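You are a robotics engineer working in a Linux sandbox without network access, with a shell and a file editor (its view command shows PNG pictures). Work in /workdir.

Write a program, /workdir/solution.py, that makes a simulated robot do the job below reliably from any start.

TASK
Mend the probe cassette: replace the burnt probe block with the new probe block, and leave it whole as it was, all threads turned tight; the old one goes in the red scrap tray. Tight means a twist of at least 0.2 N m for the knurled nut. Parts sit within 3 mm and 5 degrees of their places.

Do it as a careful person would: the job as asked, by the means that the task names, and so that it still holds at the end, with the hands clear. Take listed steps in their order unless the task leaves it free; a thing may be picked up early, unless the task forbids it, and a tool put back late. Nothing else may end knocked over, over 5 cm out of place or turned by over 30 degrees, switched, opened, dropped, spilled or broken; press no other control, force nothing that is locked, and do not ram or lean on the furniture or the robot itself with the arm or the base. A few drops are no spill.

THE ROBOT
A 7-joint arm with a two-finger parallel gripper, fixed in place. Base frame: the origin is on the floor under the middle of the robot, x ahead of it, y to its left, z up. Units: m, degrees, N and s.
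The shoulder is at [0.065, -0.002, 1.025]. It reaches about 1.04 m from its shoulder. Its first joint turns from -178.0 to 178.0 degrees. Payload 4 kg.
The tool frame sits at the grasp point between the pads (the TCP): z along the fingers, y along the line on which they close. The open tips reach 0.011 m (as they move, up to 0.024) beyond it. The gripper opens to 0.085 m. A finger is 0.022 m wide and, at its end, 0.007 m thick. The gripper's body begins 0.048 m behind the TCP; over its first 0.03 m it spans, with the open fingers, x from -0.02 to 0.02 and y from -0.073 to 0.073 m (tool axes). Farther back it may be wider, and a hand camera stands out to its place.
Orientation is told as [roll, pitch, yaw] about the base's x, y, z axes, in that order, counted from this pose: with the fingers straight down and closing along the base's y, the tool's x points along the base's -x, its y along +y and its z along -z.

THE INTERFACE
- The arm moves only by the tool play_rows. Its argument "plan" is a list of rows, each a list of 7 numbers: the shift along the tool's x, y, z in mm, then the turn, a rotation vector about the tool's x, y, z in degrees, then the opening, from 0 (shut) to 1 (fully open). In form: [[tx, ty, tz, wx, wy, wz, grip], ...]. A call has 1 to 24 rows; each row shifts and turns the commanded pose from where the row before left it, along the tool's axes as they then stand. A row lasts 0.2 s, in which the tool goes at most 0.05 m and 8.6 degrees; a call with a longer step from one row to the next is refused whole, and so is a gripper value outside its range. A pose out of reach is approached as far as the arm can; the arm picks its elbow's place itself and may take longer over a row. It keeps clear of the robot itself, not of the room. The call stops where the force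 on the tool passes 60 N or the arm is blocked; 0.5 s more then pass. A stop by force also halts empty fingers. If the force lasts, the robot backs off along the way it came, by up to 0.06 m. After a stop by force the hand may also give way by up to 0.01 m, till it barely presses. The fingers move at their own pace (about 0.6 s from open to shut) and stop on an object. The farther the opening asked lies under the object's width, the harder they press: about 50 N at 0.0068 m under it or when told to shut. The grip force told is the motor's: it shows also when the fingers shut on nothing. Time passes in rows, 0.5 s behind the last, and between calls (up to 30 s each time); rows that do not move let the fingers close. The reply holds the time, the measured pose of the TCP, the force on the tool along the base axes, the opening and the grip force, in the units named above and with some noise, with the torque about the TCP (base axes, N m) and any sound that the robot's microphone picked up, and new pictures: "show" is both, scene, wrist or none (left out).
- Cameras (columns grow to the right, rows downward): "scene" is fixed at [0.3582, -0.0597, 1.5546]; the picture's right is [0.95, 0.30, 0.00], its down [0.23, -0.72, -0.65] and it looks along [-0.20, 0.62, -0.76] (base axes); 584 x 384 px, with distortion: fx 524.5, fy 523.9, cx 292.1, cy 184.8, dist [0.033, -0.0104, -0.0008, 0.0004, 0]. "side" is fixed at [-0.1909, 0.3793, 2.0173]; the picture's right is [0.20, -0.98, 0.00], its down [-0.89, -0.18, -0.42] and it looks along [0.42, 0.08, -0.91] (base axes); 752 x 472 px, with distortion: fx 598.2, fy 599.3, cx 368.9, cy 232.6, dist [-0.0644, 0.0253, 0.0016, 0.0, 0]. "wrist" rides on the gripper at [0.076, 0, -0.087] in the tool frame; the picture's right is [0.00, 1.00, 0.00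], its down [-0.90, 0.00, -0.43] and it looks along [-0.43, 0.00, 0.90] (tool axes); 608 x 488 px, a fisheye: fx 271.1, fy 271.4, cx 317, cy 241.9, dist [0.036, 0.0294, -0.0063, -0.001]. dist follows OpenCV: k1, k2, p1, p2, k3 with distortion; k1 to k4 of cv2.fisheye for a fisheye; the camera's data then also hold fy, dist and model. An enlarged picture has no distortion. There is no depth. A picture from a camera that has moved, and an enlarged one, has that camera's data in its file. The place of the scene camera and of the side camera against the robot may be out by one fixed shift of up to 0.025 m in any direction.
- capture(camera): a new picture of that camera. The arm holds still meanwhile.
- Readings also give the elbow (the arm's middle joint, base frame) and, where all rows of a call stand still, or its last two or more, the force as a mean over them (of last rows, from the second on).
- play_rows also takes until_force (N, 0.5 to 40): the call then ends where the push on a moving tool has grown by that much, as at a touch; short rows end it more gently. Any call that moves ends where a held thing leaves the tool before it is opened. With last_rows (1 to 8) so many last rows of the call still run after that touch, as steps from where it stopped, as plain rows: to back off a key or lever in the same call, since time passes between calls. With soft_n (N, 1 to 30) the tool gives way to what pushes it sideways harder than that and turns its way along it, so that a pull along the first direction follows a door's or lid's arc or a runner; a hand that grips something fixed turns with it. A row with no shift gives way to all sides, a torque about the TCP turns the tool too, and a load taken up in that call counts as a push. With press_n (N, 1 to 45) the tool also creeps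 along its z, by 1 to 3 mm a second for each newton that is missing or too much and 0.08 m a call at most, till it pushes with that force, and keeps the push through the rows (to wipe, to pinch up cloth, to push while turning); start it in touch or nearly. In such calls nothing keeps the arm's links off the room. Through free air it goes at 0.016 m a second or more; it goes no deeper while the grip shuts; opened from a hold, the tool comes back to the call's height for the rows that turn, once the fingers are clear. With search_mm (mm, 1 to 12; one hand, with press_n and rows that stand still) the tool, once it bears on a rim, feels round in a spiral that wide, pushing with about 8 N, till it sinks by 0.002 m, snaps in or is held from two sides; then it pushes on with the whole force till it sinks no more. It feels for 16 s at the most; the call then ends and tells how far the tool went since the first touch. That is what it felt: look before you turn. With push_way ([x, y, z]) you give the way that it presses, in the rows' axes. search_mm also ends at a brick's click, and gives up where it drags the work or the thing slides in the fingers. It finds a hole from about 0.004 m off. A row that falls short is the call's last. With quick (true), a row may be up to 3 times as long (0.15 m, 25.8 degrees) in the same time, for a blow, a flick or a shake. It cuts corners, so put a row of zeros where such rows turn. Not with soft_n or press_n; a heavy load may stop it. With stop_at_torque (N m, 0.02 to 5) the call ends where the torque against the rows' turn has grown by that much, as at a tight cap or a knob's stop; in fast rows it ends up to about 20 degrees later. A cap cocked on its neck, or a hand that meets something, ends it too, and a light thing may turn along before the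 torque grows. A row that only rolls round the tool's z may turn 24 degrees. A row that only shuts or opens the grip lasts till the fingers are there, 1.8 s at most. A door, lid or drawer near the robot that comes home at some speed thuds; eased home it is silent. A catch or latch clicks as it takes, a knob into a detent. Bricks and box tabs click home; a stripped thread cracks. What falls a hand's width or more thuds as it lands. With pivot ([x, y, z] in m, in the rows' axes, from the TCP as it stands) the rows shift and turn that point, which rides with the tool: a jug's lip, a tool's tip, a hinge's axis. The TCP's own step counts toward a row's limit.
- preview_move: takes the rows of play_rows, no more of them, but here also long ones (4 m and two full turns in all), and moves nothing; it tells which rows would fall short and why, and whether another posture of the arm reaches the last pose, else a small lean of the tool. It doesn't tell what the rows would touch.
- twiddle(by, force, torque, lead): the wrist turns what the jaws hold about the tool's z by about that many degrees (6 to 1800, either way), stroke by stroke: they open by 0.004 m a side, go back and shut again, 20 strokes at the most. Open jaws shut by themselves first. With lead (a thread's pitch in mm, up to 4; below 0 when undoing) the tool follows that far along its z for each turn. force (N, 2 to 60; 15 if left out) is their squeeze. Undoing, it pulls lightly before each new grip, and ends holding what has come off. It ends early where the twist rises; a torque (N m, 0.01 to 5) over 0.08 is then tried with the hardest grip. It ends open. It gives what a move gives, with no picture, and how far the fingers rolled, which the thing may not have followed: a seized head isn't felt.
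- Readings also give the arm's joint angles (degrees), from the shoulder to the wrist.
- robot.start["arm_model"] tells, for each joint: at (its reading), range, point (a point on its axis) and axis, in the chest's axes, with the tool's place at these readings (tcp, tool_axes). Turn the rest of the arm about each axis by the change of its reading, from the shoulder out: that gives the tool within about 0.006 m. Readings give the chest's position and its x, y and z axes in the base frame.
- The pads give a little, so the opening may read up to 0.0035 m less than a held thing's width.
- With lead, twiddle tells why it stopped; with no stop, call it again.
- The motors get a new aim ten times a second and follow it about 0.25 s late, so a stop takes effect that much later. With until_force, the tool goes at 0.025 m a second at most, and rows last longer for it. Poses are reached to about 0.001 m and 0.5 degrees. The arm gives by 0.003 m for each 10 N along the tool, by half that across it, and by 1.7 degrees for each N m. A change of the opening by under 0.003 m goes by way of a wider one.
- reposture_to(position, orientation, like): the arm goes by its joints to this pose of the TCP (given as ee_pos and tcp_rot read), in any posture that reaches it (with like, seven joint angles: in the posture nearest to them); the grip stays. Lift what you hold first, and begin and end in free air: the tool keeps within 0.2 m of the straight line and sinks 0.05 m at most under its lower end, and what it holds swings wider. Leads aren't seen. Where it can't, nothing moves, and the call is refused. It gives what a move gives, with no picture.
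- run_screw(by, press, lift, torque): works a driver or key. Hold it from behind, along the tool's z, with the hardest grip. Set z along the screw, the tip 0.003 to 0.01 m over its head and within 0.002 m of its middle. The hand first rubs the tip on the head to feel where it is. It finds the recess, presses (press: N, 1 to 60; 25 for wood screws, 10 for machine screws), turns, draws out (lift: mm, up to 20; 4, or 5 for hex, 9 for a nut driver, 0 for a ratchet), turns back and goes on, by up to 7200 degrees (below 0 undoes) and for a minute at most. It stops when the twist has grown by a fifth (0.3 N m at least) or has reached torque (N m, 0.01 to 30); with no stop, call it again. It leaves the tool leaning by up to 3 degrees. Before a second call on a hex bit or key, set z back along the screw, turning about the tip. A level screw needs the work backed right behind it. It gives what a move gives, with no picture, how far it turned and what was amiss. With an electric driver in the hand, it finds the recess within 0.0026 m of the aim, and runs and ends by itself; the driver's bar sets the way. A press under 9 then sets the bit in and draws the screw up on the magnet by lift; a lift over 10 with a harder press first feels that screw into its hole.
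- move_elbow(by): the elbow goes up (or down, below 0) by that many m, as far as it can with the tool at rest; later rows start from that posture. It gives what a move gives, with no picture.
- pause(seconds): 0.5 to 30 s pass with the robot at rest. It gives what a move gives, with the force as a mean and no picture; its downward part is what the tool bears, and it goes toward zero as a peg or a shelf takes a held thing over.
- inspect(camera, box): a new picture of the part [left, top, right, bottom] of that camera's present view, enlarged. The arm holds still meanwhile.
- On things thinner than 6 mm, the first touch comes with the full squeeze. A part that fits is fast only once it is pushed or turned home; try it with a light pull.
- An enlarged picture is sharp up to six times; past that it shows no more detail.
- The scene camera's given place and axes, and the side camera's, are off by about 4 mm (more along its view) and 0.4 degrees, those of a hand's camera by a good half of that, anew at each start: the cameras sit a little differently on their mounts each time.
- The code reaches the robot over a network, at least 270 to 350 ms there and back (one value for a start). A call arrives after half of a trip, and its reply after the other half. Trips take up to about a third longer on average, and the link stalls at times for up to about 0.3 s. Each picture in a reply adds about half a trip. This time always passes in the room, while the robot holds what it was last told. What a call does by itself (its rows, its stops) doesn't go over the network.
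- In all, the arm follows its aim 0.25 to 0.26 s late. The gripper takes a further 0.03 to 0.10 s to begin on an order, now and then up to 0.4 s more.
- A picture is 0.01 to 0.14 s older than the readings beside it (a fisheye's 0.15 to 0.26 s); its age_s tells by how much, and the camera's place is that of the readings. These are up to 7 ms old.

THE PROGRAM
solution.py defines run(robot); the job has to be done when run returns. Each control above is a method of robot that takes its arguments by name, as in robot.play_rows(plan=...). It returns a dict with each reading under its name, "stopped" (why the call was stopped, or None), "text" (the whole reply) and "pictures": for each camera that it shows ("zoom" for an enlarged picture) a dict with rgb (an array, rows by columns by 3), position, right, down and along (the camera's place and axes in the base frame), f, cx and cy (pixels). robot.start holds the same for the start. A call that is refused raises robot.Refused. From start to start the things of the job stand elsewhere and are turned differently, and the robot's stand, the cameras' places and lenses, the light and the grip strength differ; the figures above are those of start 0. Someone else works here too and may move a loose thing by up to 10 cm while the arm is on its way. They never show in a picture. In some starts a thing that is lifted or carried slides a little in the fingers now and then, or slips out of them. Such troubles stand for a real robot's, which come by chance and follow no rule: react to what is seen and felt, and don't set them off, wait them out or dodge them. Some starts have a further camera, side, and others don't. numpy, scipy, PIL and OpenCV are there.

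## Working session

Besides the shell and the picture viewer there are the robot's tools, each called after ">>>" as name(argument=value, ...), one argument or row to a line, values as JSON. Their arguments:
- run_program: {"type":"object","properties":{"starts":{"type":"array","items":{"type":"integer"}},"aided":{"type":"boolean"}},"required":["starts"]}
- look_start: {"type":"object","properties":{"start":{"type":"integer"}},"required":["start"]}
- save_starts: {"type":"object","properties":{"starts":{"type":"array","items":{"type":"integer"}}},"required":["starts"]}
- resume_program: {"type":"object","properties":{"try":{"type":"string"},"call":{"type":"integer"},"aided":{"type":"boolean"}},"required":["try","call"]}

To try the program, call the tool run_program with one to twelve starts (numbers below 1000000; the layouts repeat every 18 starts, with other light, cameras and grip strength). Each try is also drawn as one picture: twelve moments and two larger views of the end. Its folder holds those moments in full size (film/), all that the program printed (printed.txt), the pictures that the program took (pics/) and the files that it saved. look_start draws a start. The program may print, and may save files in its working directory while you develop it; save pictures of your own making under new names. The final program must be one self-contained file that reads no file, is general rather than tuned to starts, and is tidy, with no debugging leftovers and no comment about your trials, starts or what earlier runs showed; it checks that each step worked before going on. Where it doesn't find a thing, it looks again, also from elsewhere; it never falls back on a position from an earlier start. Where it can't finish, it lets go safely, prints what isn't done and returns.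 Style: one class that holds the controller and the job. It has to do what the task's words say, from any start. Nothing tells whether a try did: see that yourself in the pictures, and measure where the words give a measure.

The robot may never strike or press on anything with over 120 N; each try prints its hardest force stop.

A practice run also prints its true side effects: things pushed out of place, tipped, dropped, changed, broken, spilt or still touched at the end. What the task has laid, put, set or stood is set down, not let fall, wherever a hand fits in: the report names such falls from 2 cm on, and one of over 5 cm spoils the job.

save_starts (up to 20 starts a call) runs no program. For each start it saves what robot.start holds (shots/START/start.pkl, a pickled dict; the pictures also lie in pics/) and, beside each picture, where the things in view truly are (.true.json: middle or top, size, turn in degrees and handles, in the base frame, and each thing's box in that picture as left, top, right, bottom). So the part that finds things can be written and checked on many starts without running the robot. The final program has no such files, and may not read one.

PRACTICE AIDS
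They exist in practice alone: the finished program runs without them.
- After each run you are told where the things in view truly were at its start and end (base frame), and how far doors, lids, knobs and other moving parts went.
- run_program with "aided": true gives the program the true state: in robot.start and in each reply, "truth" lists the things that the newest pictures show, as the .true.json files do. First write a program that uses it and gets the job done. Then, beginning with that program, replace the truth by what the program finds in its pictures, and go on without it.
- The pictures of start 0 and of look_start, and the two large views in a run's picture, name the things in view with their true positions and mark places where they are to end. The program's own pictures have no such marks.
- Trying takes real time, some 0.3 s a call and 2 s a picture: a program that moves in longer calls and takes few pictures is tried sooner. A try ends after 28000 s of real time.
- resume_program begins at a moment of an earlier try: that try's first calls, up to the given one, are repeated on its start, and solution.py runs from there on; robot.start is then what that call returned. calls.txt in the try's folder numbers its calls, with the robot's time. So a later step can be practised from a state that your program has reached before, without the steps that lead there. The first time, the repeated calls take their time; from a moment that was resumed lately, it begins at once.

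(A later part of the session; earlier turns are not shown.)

```bash
cd /workdir && sed -n 521,1100p dev/p2.py
```

```text
                 for target, turn in zip(targets, itertools.cycle((0, 90, -90)))]
        return filter(self.reaches, views)

    def leads(self, view, part):
        """Places on the bench where a patch of the part's colour and size shows, the likeliest first."""
        masks, body = colours(view, self.cast), part.body
        alike = [(other.body, other.at) for other in self.things
                 if other.at is not None and other.colour == part.colour]
        known = cv2.dilate(np.uint8(cover(view, alike + self.hand_bodies(self.tool, self.opening))), np.ones((5, 5)))
        bare = cv2.medianBlur(np.uint8(masks["bench"] | cover(view, self.standing())), 5) > 0
        height = view.T[2, 3] - self.bench
        mask = masks[part.colour] & (known == 0) & enclosed(bare, body.radius / height * view.K[0, 0])
        footprint, places = np.prod(np.ptp(body.corners, axis=0)[:2]), []
        for outline in blobs(cv2.morphologyEx(np.uint8(mask), cv2.MORPH_OPEN, np.ones((3, 3))), 20):
            points = on_level(view, outline, self.bench + body.centre[2])
            middle = np.array([*cv2.minAreaRect(points[:, :2].astype(np.float32))[0], points[0, 2]])
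            if (0.2 < cv2.contourArea(points[:, :2].astype(np.float32)) / footprint < 4
                    and np.linalg.norm(middle - view.T[:3, 3]) < 1.7 * height):
                places.append(middle)
        near = (self.base.at if part.last is None else part.last)[:3, 3]
        return sorted(places, key=lambda place: np.linalg.norm(place - near))[:4]

    def identify(self, part, place, reach):
        """Looks closely about a place for the part, lying in any way that it can."""
        body, levels, guesses = part.body, [0], []
        view = self.look(place, 1.1 * body.radius + reach)
        if self.near_cassette(place, reach + 0.02) and part is not self.tray:
            levels += [BLOCK_SEAT, 32, NUT_SEAT]
        for attitude, level in itertools.product(part.attitudes[:1 if part.last is None else None], levels):
            yaws = np.arange(0, part.period if abs(attitude[2, 2]) > 0.99 else 360, 10 if part.small else 3)
            if not part.small and (level or attitude is not UPRIGHT):
                yaws = yaws[np.abs(wrap(yaws - bearing(part.last[:, 0]), 180)) < 14]
            floor = self.bench + level * MM
            height = apply(resting(body, attitude, place, floor), body.centre)[2]
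            centre = on_level(view, project(view, place), height)[0]
            guesses += [resting(body, flat((0, 0, 0), yaw) @ attitude, centre, floor) for yaw in yaws]
        fit = self.recognise(view, part, guesses, reach, tries=24, check=self.credible)
        if fit:
            self.keep(view, part, fit)
        return bool(fit)

    def confirm(self, part):
        """Measures a part that was seen from afar again, from nearby."""
        centre, depth = apply(part.at, part.body.centre), 0.07 + 0.7 * part.body.radius
        views = [self.viewpoint(centre, depth, self.home(part.at) + turn) for turn in (-90, -45, 0, 45, 90)]
        for view in sorted(filter(self.reaches, views), key=self.strain)[:2]:
            believed = part.at
            self.go(self.over(view))
            if self.measure(part):
                self.chart(self.capture())
                return True
            part.at = believed
        return False

    def seek(self, part):
        """Finds a part whose place is unknown, from one viewpoint after another."""
        last = part.last
        for station in self.stations(part):
            part.at = None
            self.go(station)
            view = self.capture()
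            self.chart(view)
            places = [(place, 0.4 * part.body.radius + 0.008) for place in self.leads(view, part)]
            if last is not None:
                places.append((np.array([*apply(last, part.body.centre)[:2], self.bench + 0.025]), 0.04))
            for place, reach in places:
                self.go(station)
                if self.identify(part, place, reach) and self.confirm(part):
                    return
                part.at, part.last = None, last
        raise RuntimeError(f"the {part.name} is not to be found")

    # ------------------------------------------------------------ the chart of the bench

    def cell_of(self, points):
        cells = np.rint((points - self.corner)[..., :2] / self.CELL).astype(int).clip(0, self.CELLS - 1)
        return cells[..., 0], cells[..., 1]

    def cell_places(self, stride=1):
        index = np.arange(0, self.CELLS, stride)
        return self.corner + np.stack(np.meshgrid(index, index, [0], indexing="ij"), -1)[:, :, 0] * self.CELL

    def chart(self, view):
        """Notes in ground where bare bench shows (1) and where something unknown does (-1), and in
        clutter how deep each place lies within the unknown."""
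        places, eye = self.cell_places(), view.T[:3, 3]
        pixels = project(view, places).reshape(self.CELLS, self.CELLS, 2)
        known = cv2.dilate(np.uint8(cover(view, self.in_sight())), np.ones((7, 7)))
        bare = cv2.medianBlur(np.uint8(colours(view, self.cast)["bench"]), 5)
        seen = (in_picture(view, pixels) & (sample(known, pixels) == 0)
                & (np.linalg.norm(pixels - view.K[:2, 2], axis=2) < 0.46 * view.rgb.shape[1])
                & (np.linalg.norm(places - eye, axis=2) < 1.7 * (eye[2] - self.bench)))
        self.ground[seen] = np.where(sample(bare, pixels) > 0.5, 1, -1)[seen]
        self.ground[self.footprints()] = 0
        self.clutter = (depth_in(self.ground < 0) - depth_in(self.ground >= 0)) * self.CELL

    def footprints(self, but=None):
        mask = np.zeros(self.ground.shape, np.uint8)
        for body, T in self.standing(but):
            cells = np.stack(self.cell_of(apply(T, body.corners))[::-1], 1).astype(np.int32)
            cv2.fillConvexPoly(mask, cv2.convexHull(cells), 1)
        return mask > 0

    def free_places(self, part, attitude):
        """Poses on bare bench where the part can be set down with room around it, each with its cost.
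        A part that is yet to be righted gets a new, wide place, and lies across the arm's way."""
        body, upright = part.body, attitude is UPRIGHT
        places = self.cell_places(4 if upright else 8).reshape(-1, 3)
        room = depth_in((self.ground > 0) & ~self.footprints(part)) * self.CELL
        if part.small:
            yaws, room = range(0, 360, 30), room[self.cell_of(places)] - body.radius
        else:
            yaws = [bearing(self.base.at[:, 0])]
            outline = apply(flat((0, 0, 0), yaws[0]), body.frame[::3])
            room = room[self.cell_of(places[:, None] + outline)].min(1)
        way, out = (np.linalg.norm((places - point)[:, :2], axis=1) for point in (part.last[:3, 3], self.shoulder))
        cost = way + 4 * (0.045 - room).clip(0) + 2 * (out - self.arm_length + 0.14).clip(0) + 2 * (0.4 - out).clip(0)
        if not upright:
            cost += (way < 0.04) + 3 * (0.08 - room).clip(0)
        elif self.near_cassette(part.last[:3, 3], 0.01) and body is NUT:
            cost += np.abs(apply(inverse(self.base.at), places)[:, 1])
        best = [i for i in np.argsort(cost) if room[i] > 0.02][:24]
        goals = [(cost[i] * 20, resting(body, flat((0, 0, 0), yaw) @ attitude, places[i], self.bench))
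                 for i in best for yaw in yaws]
        return [(cost, T) for cost, T in goals if abs(flat((0, 0, 0), self.home(T))[:, 0] @ T[:, 2]) < 0.55]

    def near_cassette(self, point, distance):
        return gap_to(apply(inverse(self.base.at), [(*point[:2], self.bench)]), BASE) < distance

    # ------------------------------------------------------------ planning

    def strain(self, T):
        """What speaks against a tool pose: lean, twist, stretch, and the hand over unknown things,
        which are taken to rise steeply from their borders."""
        corners = apply(T, np.vstack([WRIST.corners, fingers(0.05).corners]))
        intrusion = (2 * self.clutter[self.cell_of(corners)] - corners[:, 2] + self.bench).max()
        return ((180 - tilt_of(T)) / 10 + (self.twist(T) / 120) ** 2
                + max(0, self.stretch(T) + 0.035) * 100 + max(0, intrusion + 0.04) * 100)

    def opening_for(self, part, at, grip):
        """How wide the fingers can open round the part at this pose; None if the hand does not fit."""
        T = at @ grip.tool
        if not (self.reaches(T) and self.reaches(raised(self.over(T, [(part.body, at)]), 0.01))):
            return None
        if min(heights(body, T).min() for body in (fingers(grip.width), WRIST)) < self.bench + grip.floor:
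            return None
        near = [(body, B) for body, B in self.standing(part)
                if np.linalg.norm(apply(B, body.centre) - T[:3, 3]) < body.radius + 0.15]
        for opening in (grip.width + 0.016, grip.width + 0.008):
            if gap_between(fingers(opening), T, part.body, at) > -MM and all(
                    gap_between(hand, T, *other) > 1.2 * MM
                    for hand in (fingers(opening), fingers(grip.width), WRIST) for other in near):
                return opening
        return None

    def aims(self, part, where):
        """Sets of (cost, pose) to which the part may be taken, each with the lean allowed there: first
        those that end the errand, then places on the bench, from which it can be gripped anew."""
        if where == SEAT:
            seat = self.base.at @ part.seat
            yield SEAT, 21, [(0, T) for T in (twins(part, seat) if part.small else [seat])]
        if where == SCRAP and self.tray.at is not None:
            yield SCRAP, 35, [(np.hypot(x, y) / 15, self.tray.at @ flat(np.array([x, y, TRAY_FLOOR]) * MM, yaw))
                              for x, y in itertools.product((0, -20, 20), repeat=2) for yaw in range(0, 360, 30)]
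        for attitude in RESTS if part.small else [UPRIGHT]:
            yield ASIDE, 61, self.free_places(part, attitude)

    def best_aim(self, part, grip, lean, goals):
        if goals and 180 - tilt_of(goals[0][1] @ grip.tool) < lean:
            goals = [(cost, T) for cost, T in goals if self.reaches(T @ grip.tool)]
            for _, goal in sorted(goals, key=lambda entry: entry[0] + self.strain(entry[1] @ grip.tool))[:30]:
                opening = self.opening_for(part, goal, grip)
                if opening:
                    return goal, opening
        return None

    def choose_grip(self, part, where):
        """The best grip with which the part can be both taken and brought on its way, and the opening
        for it."""
        steep = 5 if self.on_stud(part) else 61
        grips = [grip for grip in part.grips
                 if 180 - tilt_of(part.at @ grip.tool) < steep and abs((part.at @ grip.tool)[2, 1]) < 0.6]
        grips.sort(key=lambda grip: grip.cost + self.strain(part.at @ grip.tool) + 5 * abs((part.at @ grip.tool)[2, 1]))
        openings = functools.lru_cache(None)(lambda index: self.opening_for(part, part.at, grips[index]))
        for _, lean, goals in self.aims(part, where):
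            for index, grip in enumerate(grips):
                if goals and 180 - tilt_of(goals[0][1] @ grip.tool) < lean and openings(index):
                    if self.best_aim(part, grip, lean, goals):
                        return grip, openings(index)
        raise RuntimeError(f"the {part.name} cannot be gripped as it lies")

    def choose_goal(self, part, where):
        grip = Record(tool=inverse(self.hold), width=self.opening, floor=-2 * MM)
        for kind, lean, goals in self.aims(part, where):
            aim = self.best_aim(part, grip, lean, goals)
            if aim:
                return kind, *aim
        raise RuntimeError(f"there is no place for the {part.name}")

    def on_stud(self, part):
        """The height in mm at which a nut sits on its stud; 0 if it does not."""
        if part.body is not NUT or part.at is None or tilt_of(part.at) > 8:
            return 0
        offset = apply(inverse(self.base.at @ part.seat), part.at[:3, 3]) / MM
        height = THREAD_START + offset[2]
        return max(height, NUT_SEAT) if np.hypot(*offset[:2]) < 3 and GUIDE_SEAT - 3 < height < THREAD_START + 3 else 0

    def in_tray(self, part, T):
        if self.tray.at is None or part is self.tray:
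            return False
        return np.abs(apply(inverse(self.tray.at) @ T, part.body.corners)[:, :2]).max() < (TRAY_INSIDE / 2 + 3) * MM

    def lies(self, part, where):
        """Whether the part was last seen where it should be."""
        if part.at is None:
            return False
        if where == SCRAP:
            foot = heights(part.body, part.at).min() - self.bench
            return self.in_tray(part, part.at) and foot < (TRAY_FLOOR + 4) * MM
        if tilt_of(part.at) > 5:
            return False
        if where == ASIDE:
            return part.at[2, 3] < self.bench + 2 * MM and gap_between(part.body, part.at, BASE, self.base.at) > 0.01
        if part.body is NUT:
            return self.on_stud(part) > 0
        return any(close(T, self.base.at @ part.seat, 2.5 * MM, 4) for T in twins(part, part.at))

    # ------------------------------------------------------------ handling

    def bring(self, part, where):
        """Takes the part there, however often it has to be found or gripped anew."""
        for _ in range(20):
            if part.at is None:
                self.seek(part)
                self.measure_around(part)
            if where == SCRAP and self.tray.at is None:
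                self.seek(self.tray)
            if self.lies(part, where):
                return
            if self.pick(part, *self.choose_grip(part, where)):
                self.put(part, where)
        raise RuntimeError(f"the {part.name} does not get {where}")

    def above(self, part, at, T, margin):
        """The tool pose drawn back, square to the line of the fingers, till they clear the part's top."""
        up = UP - T[:3, 1] * T[2, 1]
        lift = heights(part.body, at).max() + margin - heights(fingers(self.NUT_WIDTH), T).min()
        return pose(up / up[2] * lift) @ T

    def enclose(self, part, T, opening):
        """Lowers the open fingers round the part. Tells whether nothing was in the way."""
        self.order = opening
        ready = self.above(part, part.at, T, 4 * MM)
        self.move(ready, rest=1)
        self.align(ready, 0.6 * MM)
        if not self.shift(T[:3, 3] - self.tool[:3, 3], 3 * MM, until_force=4) and self.tool[2, 3] > T[2, 3] + 2 * MM:
            self.move(ready)
            return False
        self.align(T, 0.5 * MM)
        return True

    def pick(self, part, grip, opening):
        """Looks at the part from just above, grips it and lifts it. Tells whether it is in the hand."""
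        believed = part.at
        self.go(self.over(self.above(part, believed, believed @ grip.tool, 0.025)))
        self.chart(self.capture())
        if not self.measure(part):
            return False
        at = part.at = min(twins(part, part.at), key=lambda T: apart(T, believed)[1])
        if not close(at, believed, 6 * MM, 16 if self.on_stud(part) else 6):
            return False
        if self.on_stud(part):
            return self.unscrew(part)
        if not self.enclose(part, at @ grip.tool, opening):
            return False
        self.set_fingers(max(0, grip.width - 0.01))
        if -3.5 * MM < self.opening - grip.width < 2.5 * MM:
            self.take(part, inverse(self.tool) @ at, grip.tool[:3, 1])
            self.see_load(standing=True)
            height = self.tool[2, 3]
            if self.shift(UP * (part.rise + 4 * MM), 3 * MM, until_force=12) or not self.held:
                return self.held is part
            self.lower(self.tool[2, 3] - height, 2 * MM, 12)
        self.let_go(part, at, opening)
        return False

    def take(self, part, hold, across):
        """Notes that the fingers hold the part, square to its direction across."""
        self.held, self.across, part.at = part, across, None
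        self.hold = self.squared(hold)

    def squared(self, hold):
        turn = np.degrees(np.cross(hold[:3, :3] @ self.across, (0, 1, 0)))
        return turned(hold, apply(hold, self.held.body.centre), turn) if np.linalg.norm(turn) < 5 else hold

    def let_go(self, part, at, opening):
        """Opens the fingers, draws them back, and looks how the part lies."""
        self.held, part.at, part.last = None, at, at
        self.set_fingers(opening)
        clear = self.above(part, at, self.tool, 4 * MM)
        self.move(clear)
        self.order = STROKE
        self.move(self.over(self.above(part, at, clear, 0.025)))
        self.measure(part)

    def see_load(self, standing=False):
        """Measures how the held part sits between the fingers, and tells whether that worked. One
        picture is vague in depth, so the plainest account that suits it is taken: the part keeps its
        height while it still stands, and later can only have slid down."""
        part = self.held
        view = part and self.look(apply(self.tool @ self.hold, part.body.centre), part.body.radius + 0.012)
        if not self.held:
            return False
        body, believed, others = part.body, self.tool @ self.hold, self.in_sight(part)
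        axes = flat((0, 0, 0), bearing(self.tool[:, 1]) + 90)
        way, spread = (axes[:3, 0], FLAT) if standing else (-UP, SUNK)
        plain = max((fit_edges(view, body, pose(way * slide * MM) @ believed, others, spread, axes, NARROW)
                     for slide in (0, 1.5, -1.5, 3, -3, 4.5, 6, 7.5, 9, 10.5, 12)), key=lambda fit: fit.support)
        pads = np.array([0, 0, tip_reach(self.opening) - 6 * MM])
        guesses = [self.tool @ pose((0, 0, slide * MM)) @ turned(self.hold, pads, (0, pitch, 0))
                   for slide in (0, -5, 5, 10) for pitch in (0, -3, 3, -7, 7, -12, 12, -18, 18, -27, 27, -38, 38)]
        fit = self.recognise(view, part, guesses, 0.012, HELD, self.tool, tries=8)
        if plain.support > (fit.support - 0.1 if fit else 0.62):
            fit = plain
        if fit:
            self.hold = self.squared(inverse(self.tool) @ fit.at)
        return bool(fit)

    def put(self, part, where):
        """Carries the held part to its goal, or to a place on the bench, and sets it down by feel."""
        self.see_load()
        for attempt in range(10):
            if not self.held:
                return
            kind, goal, opening = self.choose_goal(part, where if attempt < 5 else ASIDE)
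            mouth = raised(goal, {SEAT: part.rise, SCRAP: (TRAY_RIM + 6) * MM, ASIDE: 0.01}[kind])
            before, T = self.hold, mouth @ inverse(self.hold)
            if not (self.carry(raised(T, 4 * MM), (6 + 2 * attempt) * MM) and self.tray_stays(kind)
                    and self.lower(self.tool[2, 3] - T[2, 3], 5 * MM)):
                self.see_load()
                continue
            seen = self.see_load()
            if not self.held or not close(before, self.hold, 3 * MM, 4) or (kind == SEAT and not seen):
                continue
            self.align(mouth @ inverse(self.hold), (0.35 if kind == SEAT else 2) * MM)
            if self.set_down(goal, kind):
                return self.let_go(part, self.tool @ self.hold, opening)
            if self.held:
                self.shift(UP * max(0, mouth[2, 3] - (self.tool @ self.hold)[2, 3]), 3 * MM, until_force=15)
                if kind == ASIDE:
                    self.ground[self.cell_of(apply(goal, part.body.frame))] = -1
        if self.held:
            raise RuntimeError(f"the {part.name} cannot be set down")

    def tray_stays(self, kind):
        """Before something goes into the tray: tells whether the tray still is where it was."""
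        if kind != SCRAP:
            return True
        believed = self.tray.at
        if not self.measure(self.tray):
            self.chart(self.capture())
            return False
        return apart(believed, self.tray.at)[0] < 5 * MM

    def set_down(self, goal, kind):
        """Lowers the held part till it bears. Tells whether it then stands at the goal's height."""
        def short():
            return (self.tool @ self.hold)[2, 3] - goal[2, 3]

        self.lower(short() + 5 * MM, (1.2 if kind == SEAT else 2) * MM)
        if self.held and kind == SEAT and short() > 2 * MM:
            self.play([], rest=4, press_n=5, search_mm=2, push_way=(-self.tool[2, :3]).tolist())
        return bool(self.held) and short() < (2 if kind == SEAT else 4) * MM

    # ------------------------------------------------------------ threads

    def roll(self, angle, opening, lead=0.0, **options):
        """Sets the fingers, then turns them about the tool's axis: clockwise from above for angles
        over zero, following a thread of this lead."""
        count = int(np.ceil(abs(angle) / 24))
        step = np.array([0, 0, lead / 360, 0, 0, 1]) * angle / max(count, 1)
        steps = [np.zeros(6)] * (opening != self.order) + [step] * count
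        self.order = opening
        return self.play(steps, rest=1, **options)

    def over_stud(self, nut, height, way):
        """Lowers the fingers round a nut at this height on its stud, at two flats and wound back for a
        turn this way. Returns that tool pose; None if something was in the way."""
        nut.at = flat([*(self.base.at @ nut.seat)[:2, 3], self.bench + height * MM], bearing(nut.at[:, 0]))
        grip = min(nut.grips, key=lambda grip: grip.cost)
        start = min((T @ grip.tool for T in twins(nut, nut.at)),
                    key=lambda T: abs(self.twist(T) - way * self.SWING / 2))
        self.go(self.over(self.above(nut, nut.at, start, 0.016)))
        return start if self.enclose(nut, start, self.NUT_OPEN) else None

    def stroke(self, start, way, **options):
        """One stroke on a nut: back to the start with open fingers, grip, turn."""
        self.roll(self.twist(self.tool) - self.twist(start), self.NUT_OPEN)
        self.align(start, 1.2 * MM)
        return self.roll(way * self.SWING, self.NUT_WIDTH - 8 * MM, PITCH, **options)

    def unscrew(self, nut):
        """Undoes a nut till a light pull lifts it off. Tells whether it is in the hand."""
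        height, lead = self.on_stud(nut), PITCH * self.SWING / 360
        due = max(1, round((THREAD_START - height) / lead))
        start = self.over_stud(nut, height, -1)
        if start is None:
            return False
        hold = inverse(start) @ nut.at
        for count in range(due + 6):
            self.stroke(raised(start, min(count, due) * lead * MM), -1)
            if count + 1 >= due and self.opening > self.order + 3 * MM:
                level = self.tool[2, 3]
                self.take(nut, hold, hold[1, :3])
                if self.shift(UP * (nut.rise + 2 * MM), 2 * MM, until_force=6) or not self.held:
                    return self.held is nut
                self.held = None
                self.shift(UP * (level - self.tool[2, 3]))
        self.let_go(nut, self.tool @ hold, self.NUT_OPEN)
        return False

    def screw_down(self, nut):
        """Runs a nut down its stud and tightens it. Tells whether the twist was reached."""
        loose = self.on_stud(nut) > (NUT_SEAT + THREAD_START) / 2
        start = self.over_stud(nut, NUT_SEAT + 1, 1)
        if start is None:
            return False
        if loose:
            self.stroke(start, 1, press_n=3)
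        for _ in range(12):
            if not self.stroke(start, 1, stop_at_torque=0.12):
                break
        twist = self.tighten()
        print(f"nut turned to {twist:.2f} N m")
        self.let_go(nut, flat(nut.at[:3, 3], heading_and_lean(self.tool)[0]), self.NUT_OPEN)
        return twist > self.LEAST_TIGHT

    def tighten(self):
        """Turns the nut on in small steps, with the hardest grip. Returns the twist reached."""
        self.roll(-30 * ((self.SWING / 2 - self.twist(self.tool)) // 30), self.NUT_OPEN)
        twists, most = [0.0, 0.0], 0.0
        while most < self.TIGHT and self.twist(self.tool) > -self.SWING / 2 and len(twists) < 45:
            self.roll(8 if most < 0.15 else 3, 0.0, PITCH)
            twists.append(self.reading["ft_torque"][2])
            most = max(most, float(np.median(twists[-3:])))
        return most


def run(robot):
    Mender(robot).work()
```

```bash
cd /workdir && ls runs/022_start119 runs/022_start119/film; grep -c "" runs/022_start11{1,2,6}/log.txt; grep -n "PRINT\|STOP" runs/022_start116/log.txt | head -80
```

```text
runs/022_start119:
calls.txt
chart.png
film
film.png
log.txt
ov_001.jpg
ov_002.jpg
ov_003.jpg
ov_004.jpg
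ov_005.jpg
ov_006.jpg
ov_007.jpg
ov_008.jpg
ov_009.jpg
ov_010.jpg
ov_011.jpg
ov_012.jpg
ov_013.jpg
ov_014.jpg
ov_015.jpg
ov_016.jpg
ov_017.jpg
ov_018.jpg
ov_019.jpg
ov_020.jpg
ov_021.jpg
ov_022.jpg
ov_023.jpg
ov_024.jpg
ov_025.jpg
ov_026.jpg
ov_027.jpg
ov_028.jpg
ov_029.jpg
ov_030.jpg
ov_031.jpg
ov_032.jpg
ov_033.jpg
ov_034.jpg
ov_035.jpg
ov_036.jpg
ov_037.jpg
ov_038.jpg
ov_039.jpg
ov_040.jpg
ov_041.jpg
ov_042.jpg
ov_043.jpg
ov_044.jpg
ov_045.jpg
ov_046.jpg
ov_047.jpg
ov_048.jpg
ov_049.jpg
ov_050.jpg
ov_051.jpg
ov_052.jpg
ov_053.jpg
ov_054.jpg
ov_055.jpg
ov_056.jpg
ov_057.jpg
ov_058.jpg
ov_059.jpg
ov_060.jpg
ov_061.jpg
ov_062.jpg
ov_063.jpg
ov_064.jpg
ov_065.jpg
ov_066.jpg
ov_067.jpg
ov_068.jpg
ov_069.jpg
ov_070.jpg
ov_071.jpg
ov_072.jpg
ov_073.jpg
ov_074.jpg
ov_075.jpg
ov_076.jpg
ov_077.jpg
ov_078.jpg
ov_079.jpg
ov_080.jpg
ov_081.jpg
ov_082.jpg
ov_083.jpg
ov_084.jpg
ov_085.jpg
ov_086.jpg
ov_087.jpg
ov_088.jpg
ov_089.jpg
pics
printed.txt
solution.py

runs/022_start119/film:
00_0s.png
01_39s.png
02_74s.png
03_145s.png
04_214s.png
05_300s.png
06_423s.png
07_584s.png
08_768s.png
09_950s.png
10_1114s.png
11_1269s.png
runs/022_start111/log.txt:369
runs/022_start112/log.txt:356
runs/022_start116/log.txt:353
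19:   67.7 #40 PRINT done: find the cassette, the new block and the tray
33:  167.8 #76    play 8 {'until_force': 6} tcp [488.1 186.1 824.2] F [-0.7, 0.7, -0.8] Tz 0.02 w 0.0254 36.8 STOP stopped in row 4: the force on the tool changed by as much as was asked; the commanded pose now lies on the row's line, as far along as the tool got 
45:  196.1 #88    play 8 {'until_force': 4} tcp [464.6  93.1 768.2] F [0.4, -0.3, 1.2] Tz 0.04 w 0.0251 36.8 STOP stopped in row 7: the force on the tool changed by as much as was asked; the commanded pose now lies on the row's line, as far along as the tool got 
49:  201.5 #93 PRINT done: take the first nut off
62:  301.6 #129    play 8 {'until_force': 6} tcp [487.6 334.  824.4] F [-0.6, 1.1, -0.5] Tz 0.05 w 0.025 36.9 STOP stopped in row 4: the force on the tool changed by as much as was asked; the commanded pose now lies on the row's line, as far along as the tool got 
64:  313.6 #133    play 8 {'until_force': 6} tcp [487.6 334.2 825.1] F [-1.0, -0.2, -0.5] Tz -0.03 w 0.0252 37.3 STOP stopped in row 4: the force on the tool changed by as much as was asked; the commanded pose now lies on the row's line, as far along as the tool got 
76:  341.5 #144    play 8 {'until_force': 4} tcp [383.6 331.7 768.6] F [-0.7, 0.1, 0.5] Tz -0.01 w 0.025 37.1 STOP stopped in row 7: the force on the tool changed by as much as was asked; the commanded pose now lies on the row's line, as far along as the tool got 
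80:  346.6 #149 PRINT done: take the second nut off
97:  382.5 #168    play 8 {'until_force': 4} tcp [609.1 254.4 761.9] F [0.2, 0.2, -0.3] Tz 0.02 w 0.0519 36.0 STOP stopped in row 8: the force on the tool changed by as much as was asked; the commanded pose now lies on the row's line, as far along as the tool got 
101:  387.4 #173 PRINT done: take the guide plate off
118:  425.4 #194    play 8 {'until_force': 4} tcp [400.8 204.  763.2] F [-1.4, -0.7, 0.1] Tz -0.02 w 0.0439 35.5 STOP stopped in row 8: the force on the tool changed by as much as was asked; the commanded pose now lies on the row's line, as far along as the tool got 
122:  430.4 #199 PRINT done: take the retainer plate off
124:  434.9 #202 PRINT done: tell the burnt block
143:  486.3 #230    play 19 {'until_force': 4} tcp [578.2  49.6 777.4] F [0.4, 0.0, 1.0] Tz -0.01 w 0.0322 33.1 STOP stopped in row 19: the force on the tool changed by as much as was asked; the commanded pose now lies on the row's line, as far along as the tool got 
147:  491.2 #235 PRINT done: put the burnt block in the tray
164:  543.7 #265    play 13 {'until_force': 4} tcp [488.5 259.4 791.4] F [0.2, 1.6, 0.6] Tz -0.03 w 0.0321 33.6 STOP stopped in row 8: the force on the tool changed by as much as was asked; the commanded pose now lies on the row's line, as far along as the tool got 
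165:  551.4 #266    play 0 {'press_n': 5, 'search_mm': 2, 'push_way': [-0.013962180339145272, 0.003490311160518858, 0.9998964322609515]} tcp [487.2 258.4 787.8] F [0.3, 0.3, 1.3] Tz -0.01 w 0.0321 33.9 STOP stopped in row 4: it sank and bears again, or is held from two sides; the commanded pose is now the measured one 
169:  556.3 #271 PRINT done: seat the new block
186:  604.0 #300    play 30 {'until_force': 4} tcp [488.2 258.9 801. ] F [-0.3, -0.1, 0.0] Tz 0.0 w 0.0439 34.8 STOP stopped in row 3: the force on the tool changed by as much as was asked; the commanded pose now lies on the row's line, as far along as the tool got 
190:  608.6 #305 PRINT done: put the retainer plate back
207:  653.7 #332    play 23 {'until_force': 4} tcp [488.6 260.7 809. ] F [-0.4, 0.4, 0.0] Tz 0.01 w 0.0519 33.2 STOP stopped in row 22: the force on the tool changed by as much as was asked; the commanded pose now lies on the row's line, as far along as the tool got 
211:  658.9 #337 PRINT done: put the guide plate back
228:  700.8 #364    play 15 {'until_force': 4} tcp [488.2 186.3 824.6] F [-0.7, 0.0, 0.4] Tz 0.04 w 0.0252 33.3 STOP stopped in row 12: the force on the tool changed by as much as was asked; the commanded pose now lies on the row's line, as far along as the tool got 
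242:  822.8 #412    play 11 {'stop_at_torque': 0.12} tcp [487.8 186.5 818.7] F [0.2, 0.3, 0.2] Tz -0.14 w 0.0253 36.7 STOP stopped in row 3: the torque grew by the amount asked; the commanded pose is now the measured one 
261:  846.9 #430 PRINT nut turned to 0.41 N m
264:  853.2 #435 PRINT done: tighten the first nut
281:  895.7 #463    play 16 {'until_force': 4} tcp [487.4 333.7 824.6] F [0.0, 0.2, 0.0] Tz -0.01 w 0.0254 34.5 STOP stopped in row 14: the force on the tool changed by as much as was asked; the commanded pose now lies on the row's line, as far along as the tool got 
295: 1015.1 #505    play 11 {'stop_at_torque': 0.12} tcp [487.1 334.9 818.2] F [-0.5, 1.3, 1.4] Tz -0.1 w 0.025 37.9 STOP stopped in row 3: the torque grew by the amount asked; the commanded pose is now the measured one 
335: 1064.2 #544 PRINT nut turned to 0.37 N m
338: 1070.2 #549 PRINT done: tighten the second nut
352: 1087.8 #563 PRINT done: check the whole
```

```bash
cd /workdir && cat dev/dbg.py | head -80; ls runs | tail -20
```

```text
# ======== development only ========
import time as _time, pickle as _pickle, traceback as _tb
np.set_printoptions(suppress=True, linewidth=200, precision=2)
CAMERA_MOUNT = pose((0.0757, 0, -0.0873), (-19.98, -19.98, 88.41))
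_S = Record(n=0, me=None, truth={}, calls=0)
def _p(T, ref=None):
    if T is None: return 'None'
    return f"[{T[0,3]*1000:.1f} {T[1,3]*1000:.1f} {T[2,3]*1000:.1f}] yaw {bearing(T[:,0]):.1f} tilt {tilt_of(T):.1f}"
def _h(H):
    T = inverse(H); return f"tcp-in-part {T[:3,3]*1000} z {T[:3,2]*57.3} y {T[:3,1]*57.3}"
_print = print
def _log(*a):
    with open('log.txt', 'a') as f: _print(f"{_S.me.reading['clock'] if _S.me else 0:7.1f} #{_S.calls}", *a, file=f)
def print(*a):
    _log('PRINT', *a)
    if not str(a[0]).startswith(('done', 'nut turned')): _print(*a)
def _overlay(v, items, others, text):
    im = np.ascontiguousarray(v.rgb[..., ::-1].clip(0, 255).astype(np.uint8))
    for body, T in items:
        if T is not None:
            for p in visible_edges(v, body, T, others)[1]: cv2.circle(im, tuple(np.round(p * 16).astype(int)), 14, (255, 0, 255), -1, cv2.LINE_AA, 4)
    cv2.putText(im, text, (4, 18), 0, 0.6, (0, 255, 0), 2)
    _S.n += 1; cv2.imwrite(f'ov_{_S.n:03d}.jpg', im); return _S.n
def _wrap(name, after=None, before=None):
    f = getattr(Mender, name)
    def g(self, *a, **k):
        if before: before(self, *a, **k)
        t = _time.process_time(); r = f(self, *a, **k)
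        if after: after(self, r, _time.process_time() - t, *a, **k)
        return r
    setattr(Mender, name, g)
def _play(self, r, t, steps, rest=0, **k):
    d = self.reading
    if d['stopped'] or k or max(map(abs, d['force'])) > 6:
        _log('   play', len(steps), k, 'tcp', np.array(d['ee_pos']) * 1000, 'F', d['force'], 'Tz', d['ft_torque'][2], 'w', d['gripper_width'], d['grip_force'], 'STOP ' + d['stopped'][:150] if d['stopped'] else '', ('sound ' + str(d.get('sound'))) if d.get('sound') else '')
def _note(self, r, t, reply):
    _S.me = self
    extra = [l for l in reply['text'].split('\n') if any(w in l.lower() for w in ('sound', 'heard', 'thud', 'crack', 'click'))]
    if extra: _log('   SOUND', extra)
    short = [l for l in reply['text'].split('\n') if 'out of reach' in l]
    if short: _log('   SHORT', short[0][:200], reply['joint angles'])
def _truth(name, T):
    ts = [t for t in _S.truth if 'centre' in t and t['name'].split()[-2:] == name.split()[-2:] and (name.startswith('old') or t['name'] == name or 'tray' in name)]
    ts.sort(key=lambda t: np.linalg.norm(np.array(t['centre']) - T[:3, 3]))
    return ' '.join(f"{np.array(t['centre'])*1000} {t['yaw']} {t.get('tilt')}" for t in ts[:1])
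def _rec(self, r, t, view, part, guesses, reach, *a, **k):
    others = self.in_sight(part); T = r and r.at
    if T is None:
        c = slide_to_edges(view, part.body, guesses, others, reach)
        T = fit_edges(view, part.body, c[0], others, FREE).at if c else guesses[0]
    s = fit_edges(view, part.body, T, others, (.01,) * 6, widths=(1,)).support; c = colour_share(view, colours(view, self.cast)[part.colour], part.body, T, others)
    n = _overlay(view, [(part.body, T)], others, f"{_S.n+1} {part.name} {'ok' if r is not None else 'NO'} {s:.2f} {c:.2f}")
    _log(f"  see ov{n} {part.name} {'ok' if r is not None else 'NO'} s {s:.2f} c {c:.2f} n {len(guesses)} {t:.1f}s", _p(T), 'centre', apply(T, part.body.centre) * 1000, 'TRUE ' + _truth(part.name, T) if _S.truth else '')
    if SAVE_VIEWS or r is None:
        _pickle.dump(dict(view=Record(**{**vars(view), 'rgb': view.rgb.astype(np.float16)}), name=part.name, guess=guesses[len(guesses) // 2], found=r, opening=self.opening, cast=self.cast, bench=self.bench, things=[(q.name, q.at) for q in self.things], hold=self.hold, held=self.held and self.held.name), open(f'v_{n:03d}.pkl', 'wb'))
def _whole(self, r, t, guess, reach):
    T = guess if r[0] is None else r[0]; s = fit_edges(r[1], WHOLE, T, self.in_sight(), (.01,) * 6, widths=(1,)).support
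    _log('  whole ov', _overlay(r[1], [(WHOLE, T)], self.in_sight(), 'whole'), f'{s:.2f}', _p(r[0]))
def _chart(self, r, t, view):
    im = np.uint8(self.ground.astype(int) * 100 + 120); im[self.footprints()] = 60
    cv2.imwrite('chart.png', np.hstack([cv2.resize(im, (488, 488), interpolation=0)[..., None].repeat(3, 2), np.uint8(view.rgb[..., ::-1].clip(0, 255))]))
SAVE_VIEWS = False
_wrap('play', _play); _wrap('note', _note); _wrap('recognise', _rec); _wrap('see_whole', _whole); _wrap('chart', _chart)
_wrap('keep', lambda s, r, t, v, p, f: _log('     kept', _p(p.at), 'centre', apply(p.at, p.body.centre) * 1000))
_wrap('calibrate', lambda s, r, t: _log('CAL cassette', _p(s.base.at), 'mount', (s.mount - CAMERA_MOUNT)[:3, 3] * 1000, turn_of(inverse(CAMERA_MOUNT) @ s.mount)))
_wrap('examine_cassette', lambda s, r, t: _log('EXAM cassette', _p(s.base.at), s.burnt.seat[0, 3]))
_wrap('choose_grip', lambda s, r, t, p, w: _log('NO GRIP', p.name) if not r else _log(f'GRIP {p.name} -> {w}: w {r[0].width*1000:.0f} open {r[1]*1000:.0f} cost {r[0].cost:.2f} lean {180 - tilt_of(p.at @ r[0].tool):.0f} twist {s.twist(p.at @ r[0].tool):.0f} strain {s.strain(p.at @ r[0].tool):.1f} {t:.1f}s'))
_wrap('choose_goal', lambda s, r, t, p, w: _log(f'GOAL {p.name} {r[0]}', _p(r[1]), 'rel', apply(inverse(s.base.at), r[1][:3, 3])[:2] * 1000, f'lean {180 - tilt_of(r[1] @ inverse(s.hold)):.0f} twist {s.twist(r[1] @ inverse(s.hold)):.0f} strain {s.strain(r[1] @ inverse(s.hold)):.1f} {t:.1f}s'))
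_wrap('see_load', lambda s, r, t, **k: s.held and _log('  load', r, _h(s.hold), 'centre', apply(s.tool @ s.hold, s.held.body.centre) * 1000))
_wrap('set_down', lambda s, r, t, goal, kind: _log('  set_down', r, kind, 'off', apply(inverse(goal), (s.tool @ s.hold)[:3, 3]) * 1000))
_wrap('seek', before=lambda s, p: _log('SEEK', p.name))
_wrap('carry', lambda s, r, t, g, sp: _log('  carry', r, f'{t:.1f}s'))
_wrap('pick', lambda s, r, t, p, *w: _log('  pick', r, 'width', s.opening, s.reading['grip_force']))
_wrap('stroke', lambda s, r, t, start, way, **k: k or _log('  stroke', (s.tool - start)[:3, 3] * 1000, 'F', s.reading['force'], 'w', s.opening, s.reading['grip_force'], 'J', s.reading['joint angles']))
_wrap('roll', lambda s, r, t, angle, opening, *a, **k: opening == 0 and _log('  tight', angle, s.reading['ft_torque'][2], s.opening, s.reading['grip_force']))
0 and _wrap('align', lambda s, r, t, goal, within=0.35 * MM: (apart(s.tool, goal)[0] > within or apart(s.tool, goal)[1] > 0.6) and _log('   align left', (goal - s.tool)[:3, 3] * 1000, round(apart(s.tool, goal)[1], 2)))
class _Robot:
    def __init__(s, r): s._r = r; s.start = r.start; s.Refused = r.Refused
019_start17
019_start2
019_start3
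019_start5
019_start7
019_start9
020_start17
021_start17
022_start108
022_start109
022_start110
022_start111
022_start112
022_start113
022_start114
022_start115
022_start116
022_start117
022_start118
022_start119
```

View /workdir/runs/022_start119/film.png

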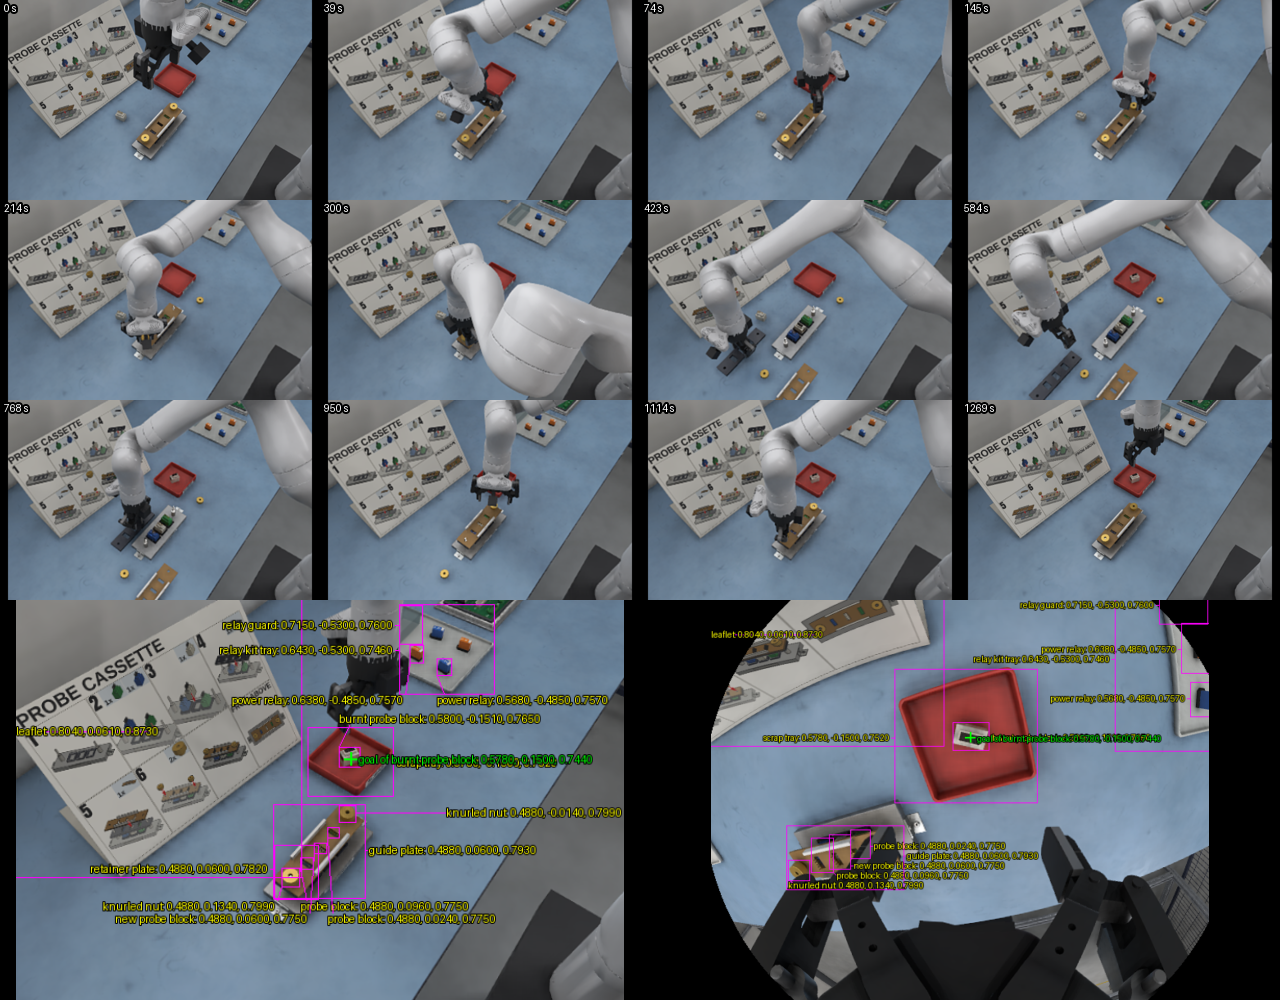

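```bash
cd /workdir && sed -n 294,336p runs/022_start116/log.txt | cut -c1-200; for s in 109 111 112 113; do echo == $s; grep -n "GRIP\|SEEK\|pick False\|carry False\|set_down False\| NO " runs/022_start$s/log.txt | cut -c1-170; done
```

```text
 1007.8 #502    play 11 {'stop_at_torque': 0.12} tcp [487.7 333.4 819.2] F [2.0, 2.1, 0.0] Tz 0.05 w 0.0251 37.2  
 1015.1 #505    play 11 {'stop_at_torque': 0.12} tcp [487.1 334.9 818.2] F [-0.5, 1.3, 1.4] Tz -0.1 w 0.025 37.9 STOP stopped in row 3: the torque grew by the amount asked; the commanded pose is now t
 1018.1 #507   tight 8 0.07 0.0252 37.5
 1019.3 #508   tight 8 0.33 0.0252 37.6
 1020.5 #509   tight 8 0.35 0.0252 37.2
 1021.8 #510   tight 3 0.46 0.0252 37.8
 1023.0 #511   tight 3 0.3 0.0254 37.4
 1024.2 #512   tight 3 0.33 0.0254 37.5
 1025.4 #513   tight 3 0.37 0.0254 37.8
 1026.7 #514   tight 3 0.2 0.0259 38.0
 1027.9 #515   tight 3 0.22 0.0259 37.7
 1029.1 #516   tight 3 0.16 0.0258 38.1
 1030.3 #517   tight 3 0.09 0.0258 37.7
 1031.5 #518   tight 3 0.08 0.0258 38.2
 1032.8 #519   tight 3 0.15 0.0255 38.2
 1034.0 #520   tight 3 0.22 0.0255 38.0
 1035.3 #521   tight 3 0.33 0.0255 37.6
 1036.5 #522   tight 3 0.46 0.0256 38.0
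 1037.7 #523   tight 3 0.33 0.0256 38.0
 1038.9 #524   tight 3 0.27 0.0263 37.8
 1040.2 #525   tight 3 0.26 0.0263 37.9
 1041.5 #526   tight 3 0.08 0.0263 38.0
 1042.7 #527   tight 3 0.1 0.0257 37.7
 1043.9 #528   tight 3 0.08 0.0257 37.8
 1045.2 #529   tight 3 0.12 0.0252 37.8
 1046.4 #530   tight 3 0.19 0.0252 38.0
 1047.6 #531   tight 3 0.33 0.0252 38.2
 1048.8 #532   tight 3 0.42 0.0253 37.8
 1050.0 #533   tight 3 0.29 0.0253 37.8
 1052.0 #534   tight 3 0.29 0.0253 38.0
 1053.2 #535    play 1 {} tcp [487.3 333.8 817.1] F [0.3, -0.1, -6.5] Tz 0.36 w 0.0258 37.5  
 1053.2 #535   tight 3 0.36 0.0258 37.5
 1054.5 #536   tight 3 0.3 0.0258 37.6
 1055.7 #537   tight 3 0.11 0.0258 37.3
 1056.9 #538   tight 3 0.13 0.0256 37.7
 1058.1 #539   tight 3 0.1 0.0256 37.6
 1059.4 #540   tight 3 0.12 0.0251 37.9
 1060.6 #541   tight 3 0.25 0.0251 37.7
 1061.8 #542   tight 3 0.24 0.0251 37.7
 1063.0 #543   tight 3 0.37 0.0255 37.8
 1064.2 #544   tight 3 0.37 0.0255 37.9
 1064.2 #544 PRINT nut turned to 0.37 N m
 1070.2 #549   see ov62 knurled nut ok s 0.85 c 0.97 n 11 0.2s [487.2 334.1 788.6] yaw -160.3 tilt 1.4 centre [487.02 334.07 797.63] 
== 109
9:   40.2 #22 SEEK scrap tray
14:   53.6 #30 SEEK new probe block
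20:   65.8 #38 GRIP knurled nut -> aside: w 25 open 41 cost 0.00 lean 0 twist 10 strain 0.0 0.1s
49:  204.9 #90 GRIP knurled nut -> aside: w 25 open 41 cost 0.00 lean 0 twist -4 strain 0.0 0.1s
78:  342.0 #139 GRIP guide plate -> aside: w 52 open 68 cost 0.00 lean 0 twist 63 strain 0.3 0.1s
99:  390.7 #167 GRIP retainer plate -> aside: w 44 open 60 cost 0.00 lean 0 twist 63 strain 0.3 0.1s
122:  451.0 #198 GRIP burnt probe block -> in the scrap tray: w 32 open 48 cost 0.00 lean 0 twist 63 strain 0.3 0.1s
145:  510.7 #231 GRIP new probe block -> in its place: w 32 open 48 cost 0.00 lean 0 twist -83 strain 0.7 0.0s
166:  566.8 #264 GRIP retainer plate -> in its place: w 44 open 60 cost 0.00 lean 0 twist 34 strain 0.1 0.0s
170:  583.1 #275   pick False width 0.0605 0.0
171:  583.1 #275 GRIP retainer plate -> in its place: w 44 open 60 cost 0.00 lean 0 twist 35 strain 0.1 0.0s
174:  586.3 #279   pick False width 0.085 0.0
175:  586.3 #279 GRIP retainer plate -> in its place: w 44 open 60 cost 0.00 lean 0 twist 35 strain 3.0 0.0s
178:  591.0 #283   pick False width 0.085 0.0
179:  591.0 #283 GRIP retainer plate -> in its place: w 44 open 60 cost 0.00 lean 0 twist 33 strain 0.1 0.0s
200:  654.6 #315 GRIP guide plate -> in its place: w 52 open 68 cost 0.00 lean 0 twist 55 strain 0.2 0.0s
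221:  706.9 #347 GRIP knurled nut -> in its place: w 25 open 41 cost 0.00 lean 0 twist 5 strain 0.0 0.1s
263:  885.0 #423 GRIP knurled nut -> in its place: w 25 open 41 cost 0.00 lean 0 twist -0 strain 0.0 0.1s
332: 1105.2 #531 SEEK scrap tray
== 111
9:   39.2 #22 SEEK scrap tray
14:   51.7 #30 SEEK new probe block
15:   57.1 #34   see ov10 new probe block NO s 0.86 c 0.91 n 18 1.2s [354.8 773.0 741.7] yaw 142.8 tilt 1.9 centre [355.04 772.37 763.23] 
16:   57.1 #35   see ov11 new probe block NO s 0.25 c 0.73 n 18 1.2s [603.3 638.9 740.7] yaw 52.4 tilt 11.9 centre [601.66 634.73 761.69] 
17:   57.1 #36   see ov12 new probe block NO s 0.45 c 0.57 n 18 1.0s [73.2 869.6 739.5] yaw 54.1 tilt 5.3 centre [ 71.41 868.6  760.94] 
23:   80.7 #47 GRIP knurled nut -> aside: w 25 open 41 cost 0.00 lean 0 twist -8 strain 0.0 0.1s
53:  220.9 #95 GRIP knurled nut -> aside: w 25 open 41 cost 0.00 lean 0 twist 9 strain 0.0 0.1s
84:  372.7 #149 GRIP guide plate -> aside: w 52 open 68 cost 0.00 lean 0 twist 75 strain 0.4 0.1s
105:  420.3 #178 GRIP retainer plate -> aside: w 44 open 60 cost 0.00 lean 0 twist 75 strain 0.4 0.1s
134:  488.5 #214 GRIP burnt probe block -> in the scrap tray: w 32 open 48 cost 0.00 lean 0 twist 75 strain 0.4 0.1s
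157:  545.3 #245 GRIP new probe block -> in its place: w 20 open 36 cost 0.15 lean 30 twist -17 strain 3.7 0.1s
177:  598.1 #277 GRIP new probe block -> in its place: w 32 open 48 cost 0.00 lean 0 twist -76 strain 0.4 0.0s
197:  639.4 #304 GRIP new probe block -> in its place: w 32 open 48 cost 0.00 lean 0 twist 8 strain 0.0 0.0s
218:  688.7 #333 GRIP retainer plate -> in its place: w 44 open 60 cost 0.00 lean 0 twist 48 strain 0.2 0.0s
239:  749.4 #366 GRIP guide plate -> in its place: w 52 open 68 cost 0.00 lean 0 twist 71 strain 0.4 0.0s
260:  800.0 #397 GRIP knurled nut -> in its place: w 25 open 41 cost 0.00 lean 0 twist -13 strain 0.0 0.1s
313:  993.6 #488 GRIP knurled nut -> in its place: w 25 open 41 cost 0.00 lean 0 twist 14 strain 0.0 0.1s
361: 1173.3 #568 SEEK scrap tray
== 112
9:   39.9 #22 SEEK scrap tray
14:   52.5 #30 SEEK new probe block
20:   66.7 #40 GRIP knurled nut -> aside: w 25 open 41 cost 0.00 lean 0 twist -8 strain 0.0 0.1s
49:  204.0 #94 GRIP knurled nut -> aside: w 25 open 41 cost 0.00 lean 0 twist 7 strain 0.0 0.1s
77:  338.5 #142 GRIP guide plate -> aside: w 52 open 68 cost 0.00 lean 0 twist 74 strain 0.4 0.1s
98:  382.2 #167 GRIP retainer plate -> aside: w 44 open 60 cost 0.00 lean 0 twist 74 strain 0.4 0.1s
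121:  444.1 #202 GRIP burnt probe block -> in the scrap tray: w 32 open 48 cost 0.00 lean 0 twist 74 strain 0.4 0.1s
144:  498.9 #233 GRIP new probe block -> in its place: w 32 open 48 cost 0.65 lean 10 twist 16 strain 2.5 0.0s
165:  556.0 #269 GRIP retainer plate -> in its place: w 44 open 60 cost 0.00 lean 0 twist 48 strain 0.2 0.0s
169:  578.4 #287   see ov42 retainer plate NO s 0.39 c 0.69 n 52 0.5s [87.2 565.7 743.2] yaw 134.4 tilt 3.3 centre [ 87.17 565.96 747.15] 
173:  584.8 #290   see ov43 retainer plate NO s 0.43 c 0.62 n 52 0.5s [80.3 573.6 773.3] yaw 134.8 tilt 1.6 centre [ 80.34 573.69 777.25] 
179:  603.9 #295   see ov44 retainer plate NO s 0.53 c 0.66 n 52 0.4s [326.1 503.8 808.2] yaw 134.8 tilt 1.3 centre [326.03 503.83 812.21] 
185:  609.1 #299   see ov45 retainer plate NO s 0.53 c 0.66 n 52 0.3s [327.7 503.2 807.1] yaw 134.9 tilt 2.0 centre [327.84 503.23 811.14] 
191:  614.4 #303   see ov46 retainer plate NO s 0.52 c 0.66 n 52 0.4s [327.8 503.4 806.5] yaw 134.4 tilt 1.2 centre [327.88 503.42 810.54] 
197:  620.1 #307   see ov47 retainer plate NO s 0.34 c 0.68 n 52 0.5s [335.9 492.8 811.3] yaw 140.4 tilt 34.5 centre [334.65 494.68 814.59] 
203:  626.1 #311   see ov48 retainer plate NO s 0.53 c 0.66 n 52 0.4s [328.0 503.2 807.0] yaw 134.5 tilt 1.3 centre [328.12 503.19 811.04] 
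209:  648.0 #316   see ov49 retainer plate NO s 0.30 c 0.76 n 52 0.4s [22.4 533.0 756.0] yaw 133.7 tilt 6.3 centre [ 22.24 533.39 760.02] 
215:  656.7 #322 GRIP retainer plate -> in its place: w 44 open 60 cost 0.00 lean 0 twist 37 strain 1.9 0.0s
218:  660.5 #326   pick False width 0.0853 0.1
219:  660.5 #326 GRIP retainer plate -> in its place: w 44 open 60 cost 0.00 lean 0 twist 35 strain 1.9 0.0s
240:  724.8 #359 GRIP guide plate -> in its place: w 52 open 68 cost 0.00 lean 0 twist 70 strain 0.3 0.0s
261:  778.5 #393 GRIP knurled nut -> in its place: w 25 open 41 cost 0.00 lean 0 twist -12 strain 0.0 0.1s
302:  959.2 #474 GRIP knurled nut -> in its place: w 25 open 41 cost 0.00 lean 0 twist 12 strain 0.0 0.1s
348: 1147.6 #563 SEEK scrap tray
== 113
9:   41.4 #22 SEEK scrap tray
14:   54.7 #30 SEEK new probe block
15:   60.6 #34   see ov10 new probe block NO s 0.92 c 0.94 n 18 0.7s [243.2 719.5 741.4] yaw 9.5 tilt 1.3 centre [243.11 719.04 762.91] 
16:   60.6 #35   see ov11 new probe block NO s 0.31 c 0.40 n 18 0.8s [324.8 707.6 741.0] yaw 45.0 tilt 15.1 centre [320.95 703.49 761.81] 
22:   85.8 #48 GRIP knurled nut -> aside: w 25 open 41 cost 0.00 lean 0 twist 9 strain 0.0 0.1s
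50:  218.7 #96 GRIP knurled nut -> aside: w 25 open 41 cost 0.00 lean 0 twist -4 strain 0.0 0.1s
81:  371.4 #150 GRIP guide plate -> aside: w 52 open 68 cost 0.00 lean 0 twist 62 strain 0.3 0.1s
102:  422.0 #180 GRIP retainer plate -> aside: w 44 open 60 cost 0.00 lean 0 twist 62 strain 0.3 0.1s
125:  472.2 #209 GRIP burnt probe block -> in the scrap tray: w 32 open 48 cost 0.00 lean 0 twist 62 strain 0.3 0.1s
148:  529.6 #240 GRIP new probe block -> in its place: w 32 open 48 cost 0.70 lean 20 twist -67 strain 4.1 0.1s
169:  590.3 #275 GRIP retainer plate -> in its place: w 44 open 60 cost 0.00 lean 0 twist 68 strain 0.3 0.0s
190:  637.5 #302 GRIP guide plate -> in its place: w 52 open 68 cost 0.00 lean 0 twist 55 strain 0.2 0.0s
197:  665.7 #323   pick False width 0.0853 0.1
198:  665.7 #323 GRIP guide plate -> in its place: w 52 open 68 cost 0.60 lean 3 twist 63 strain 0.6 0.0s
219:  723.8 #358 GRIP knurled nut -> in its place: w 25 open 41 cost 0.00 lean 0 twist 6 strain 0.0 0.1s
259:  906.6 #437 GRIP knurled nut -> in its place: w 25 open 41 cost 0.00 lean 0 twist 1 strain 0.0 0.1s
305: 1103.4 #528 SEEK scrap tray
```

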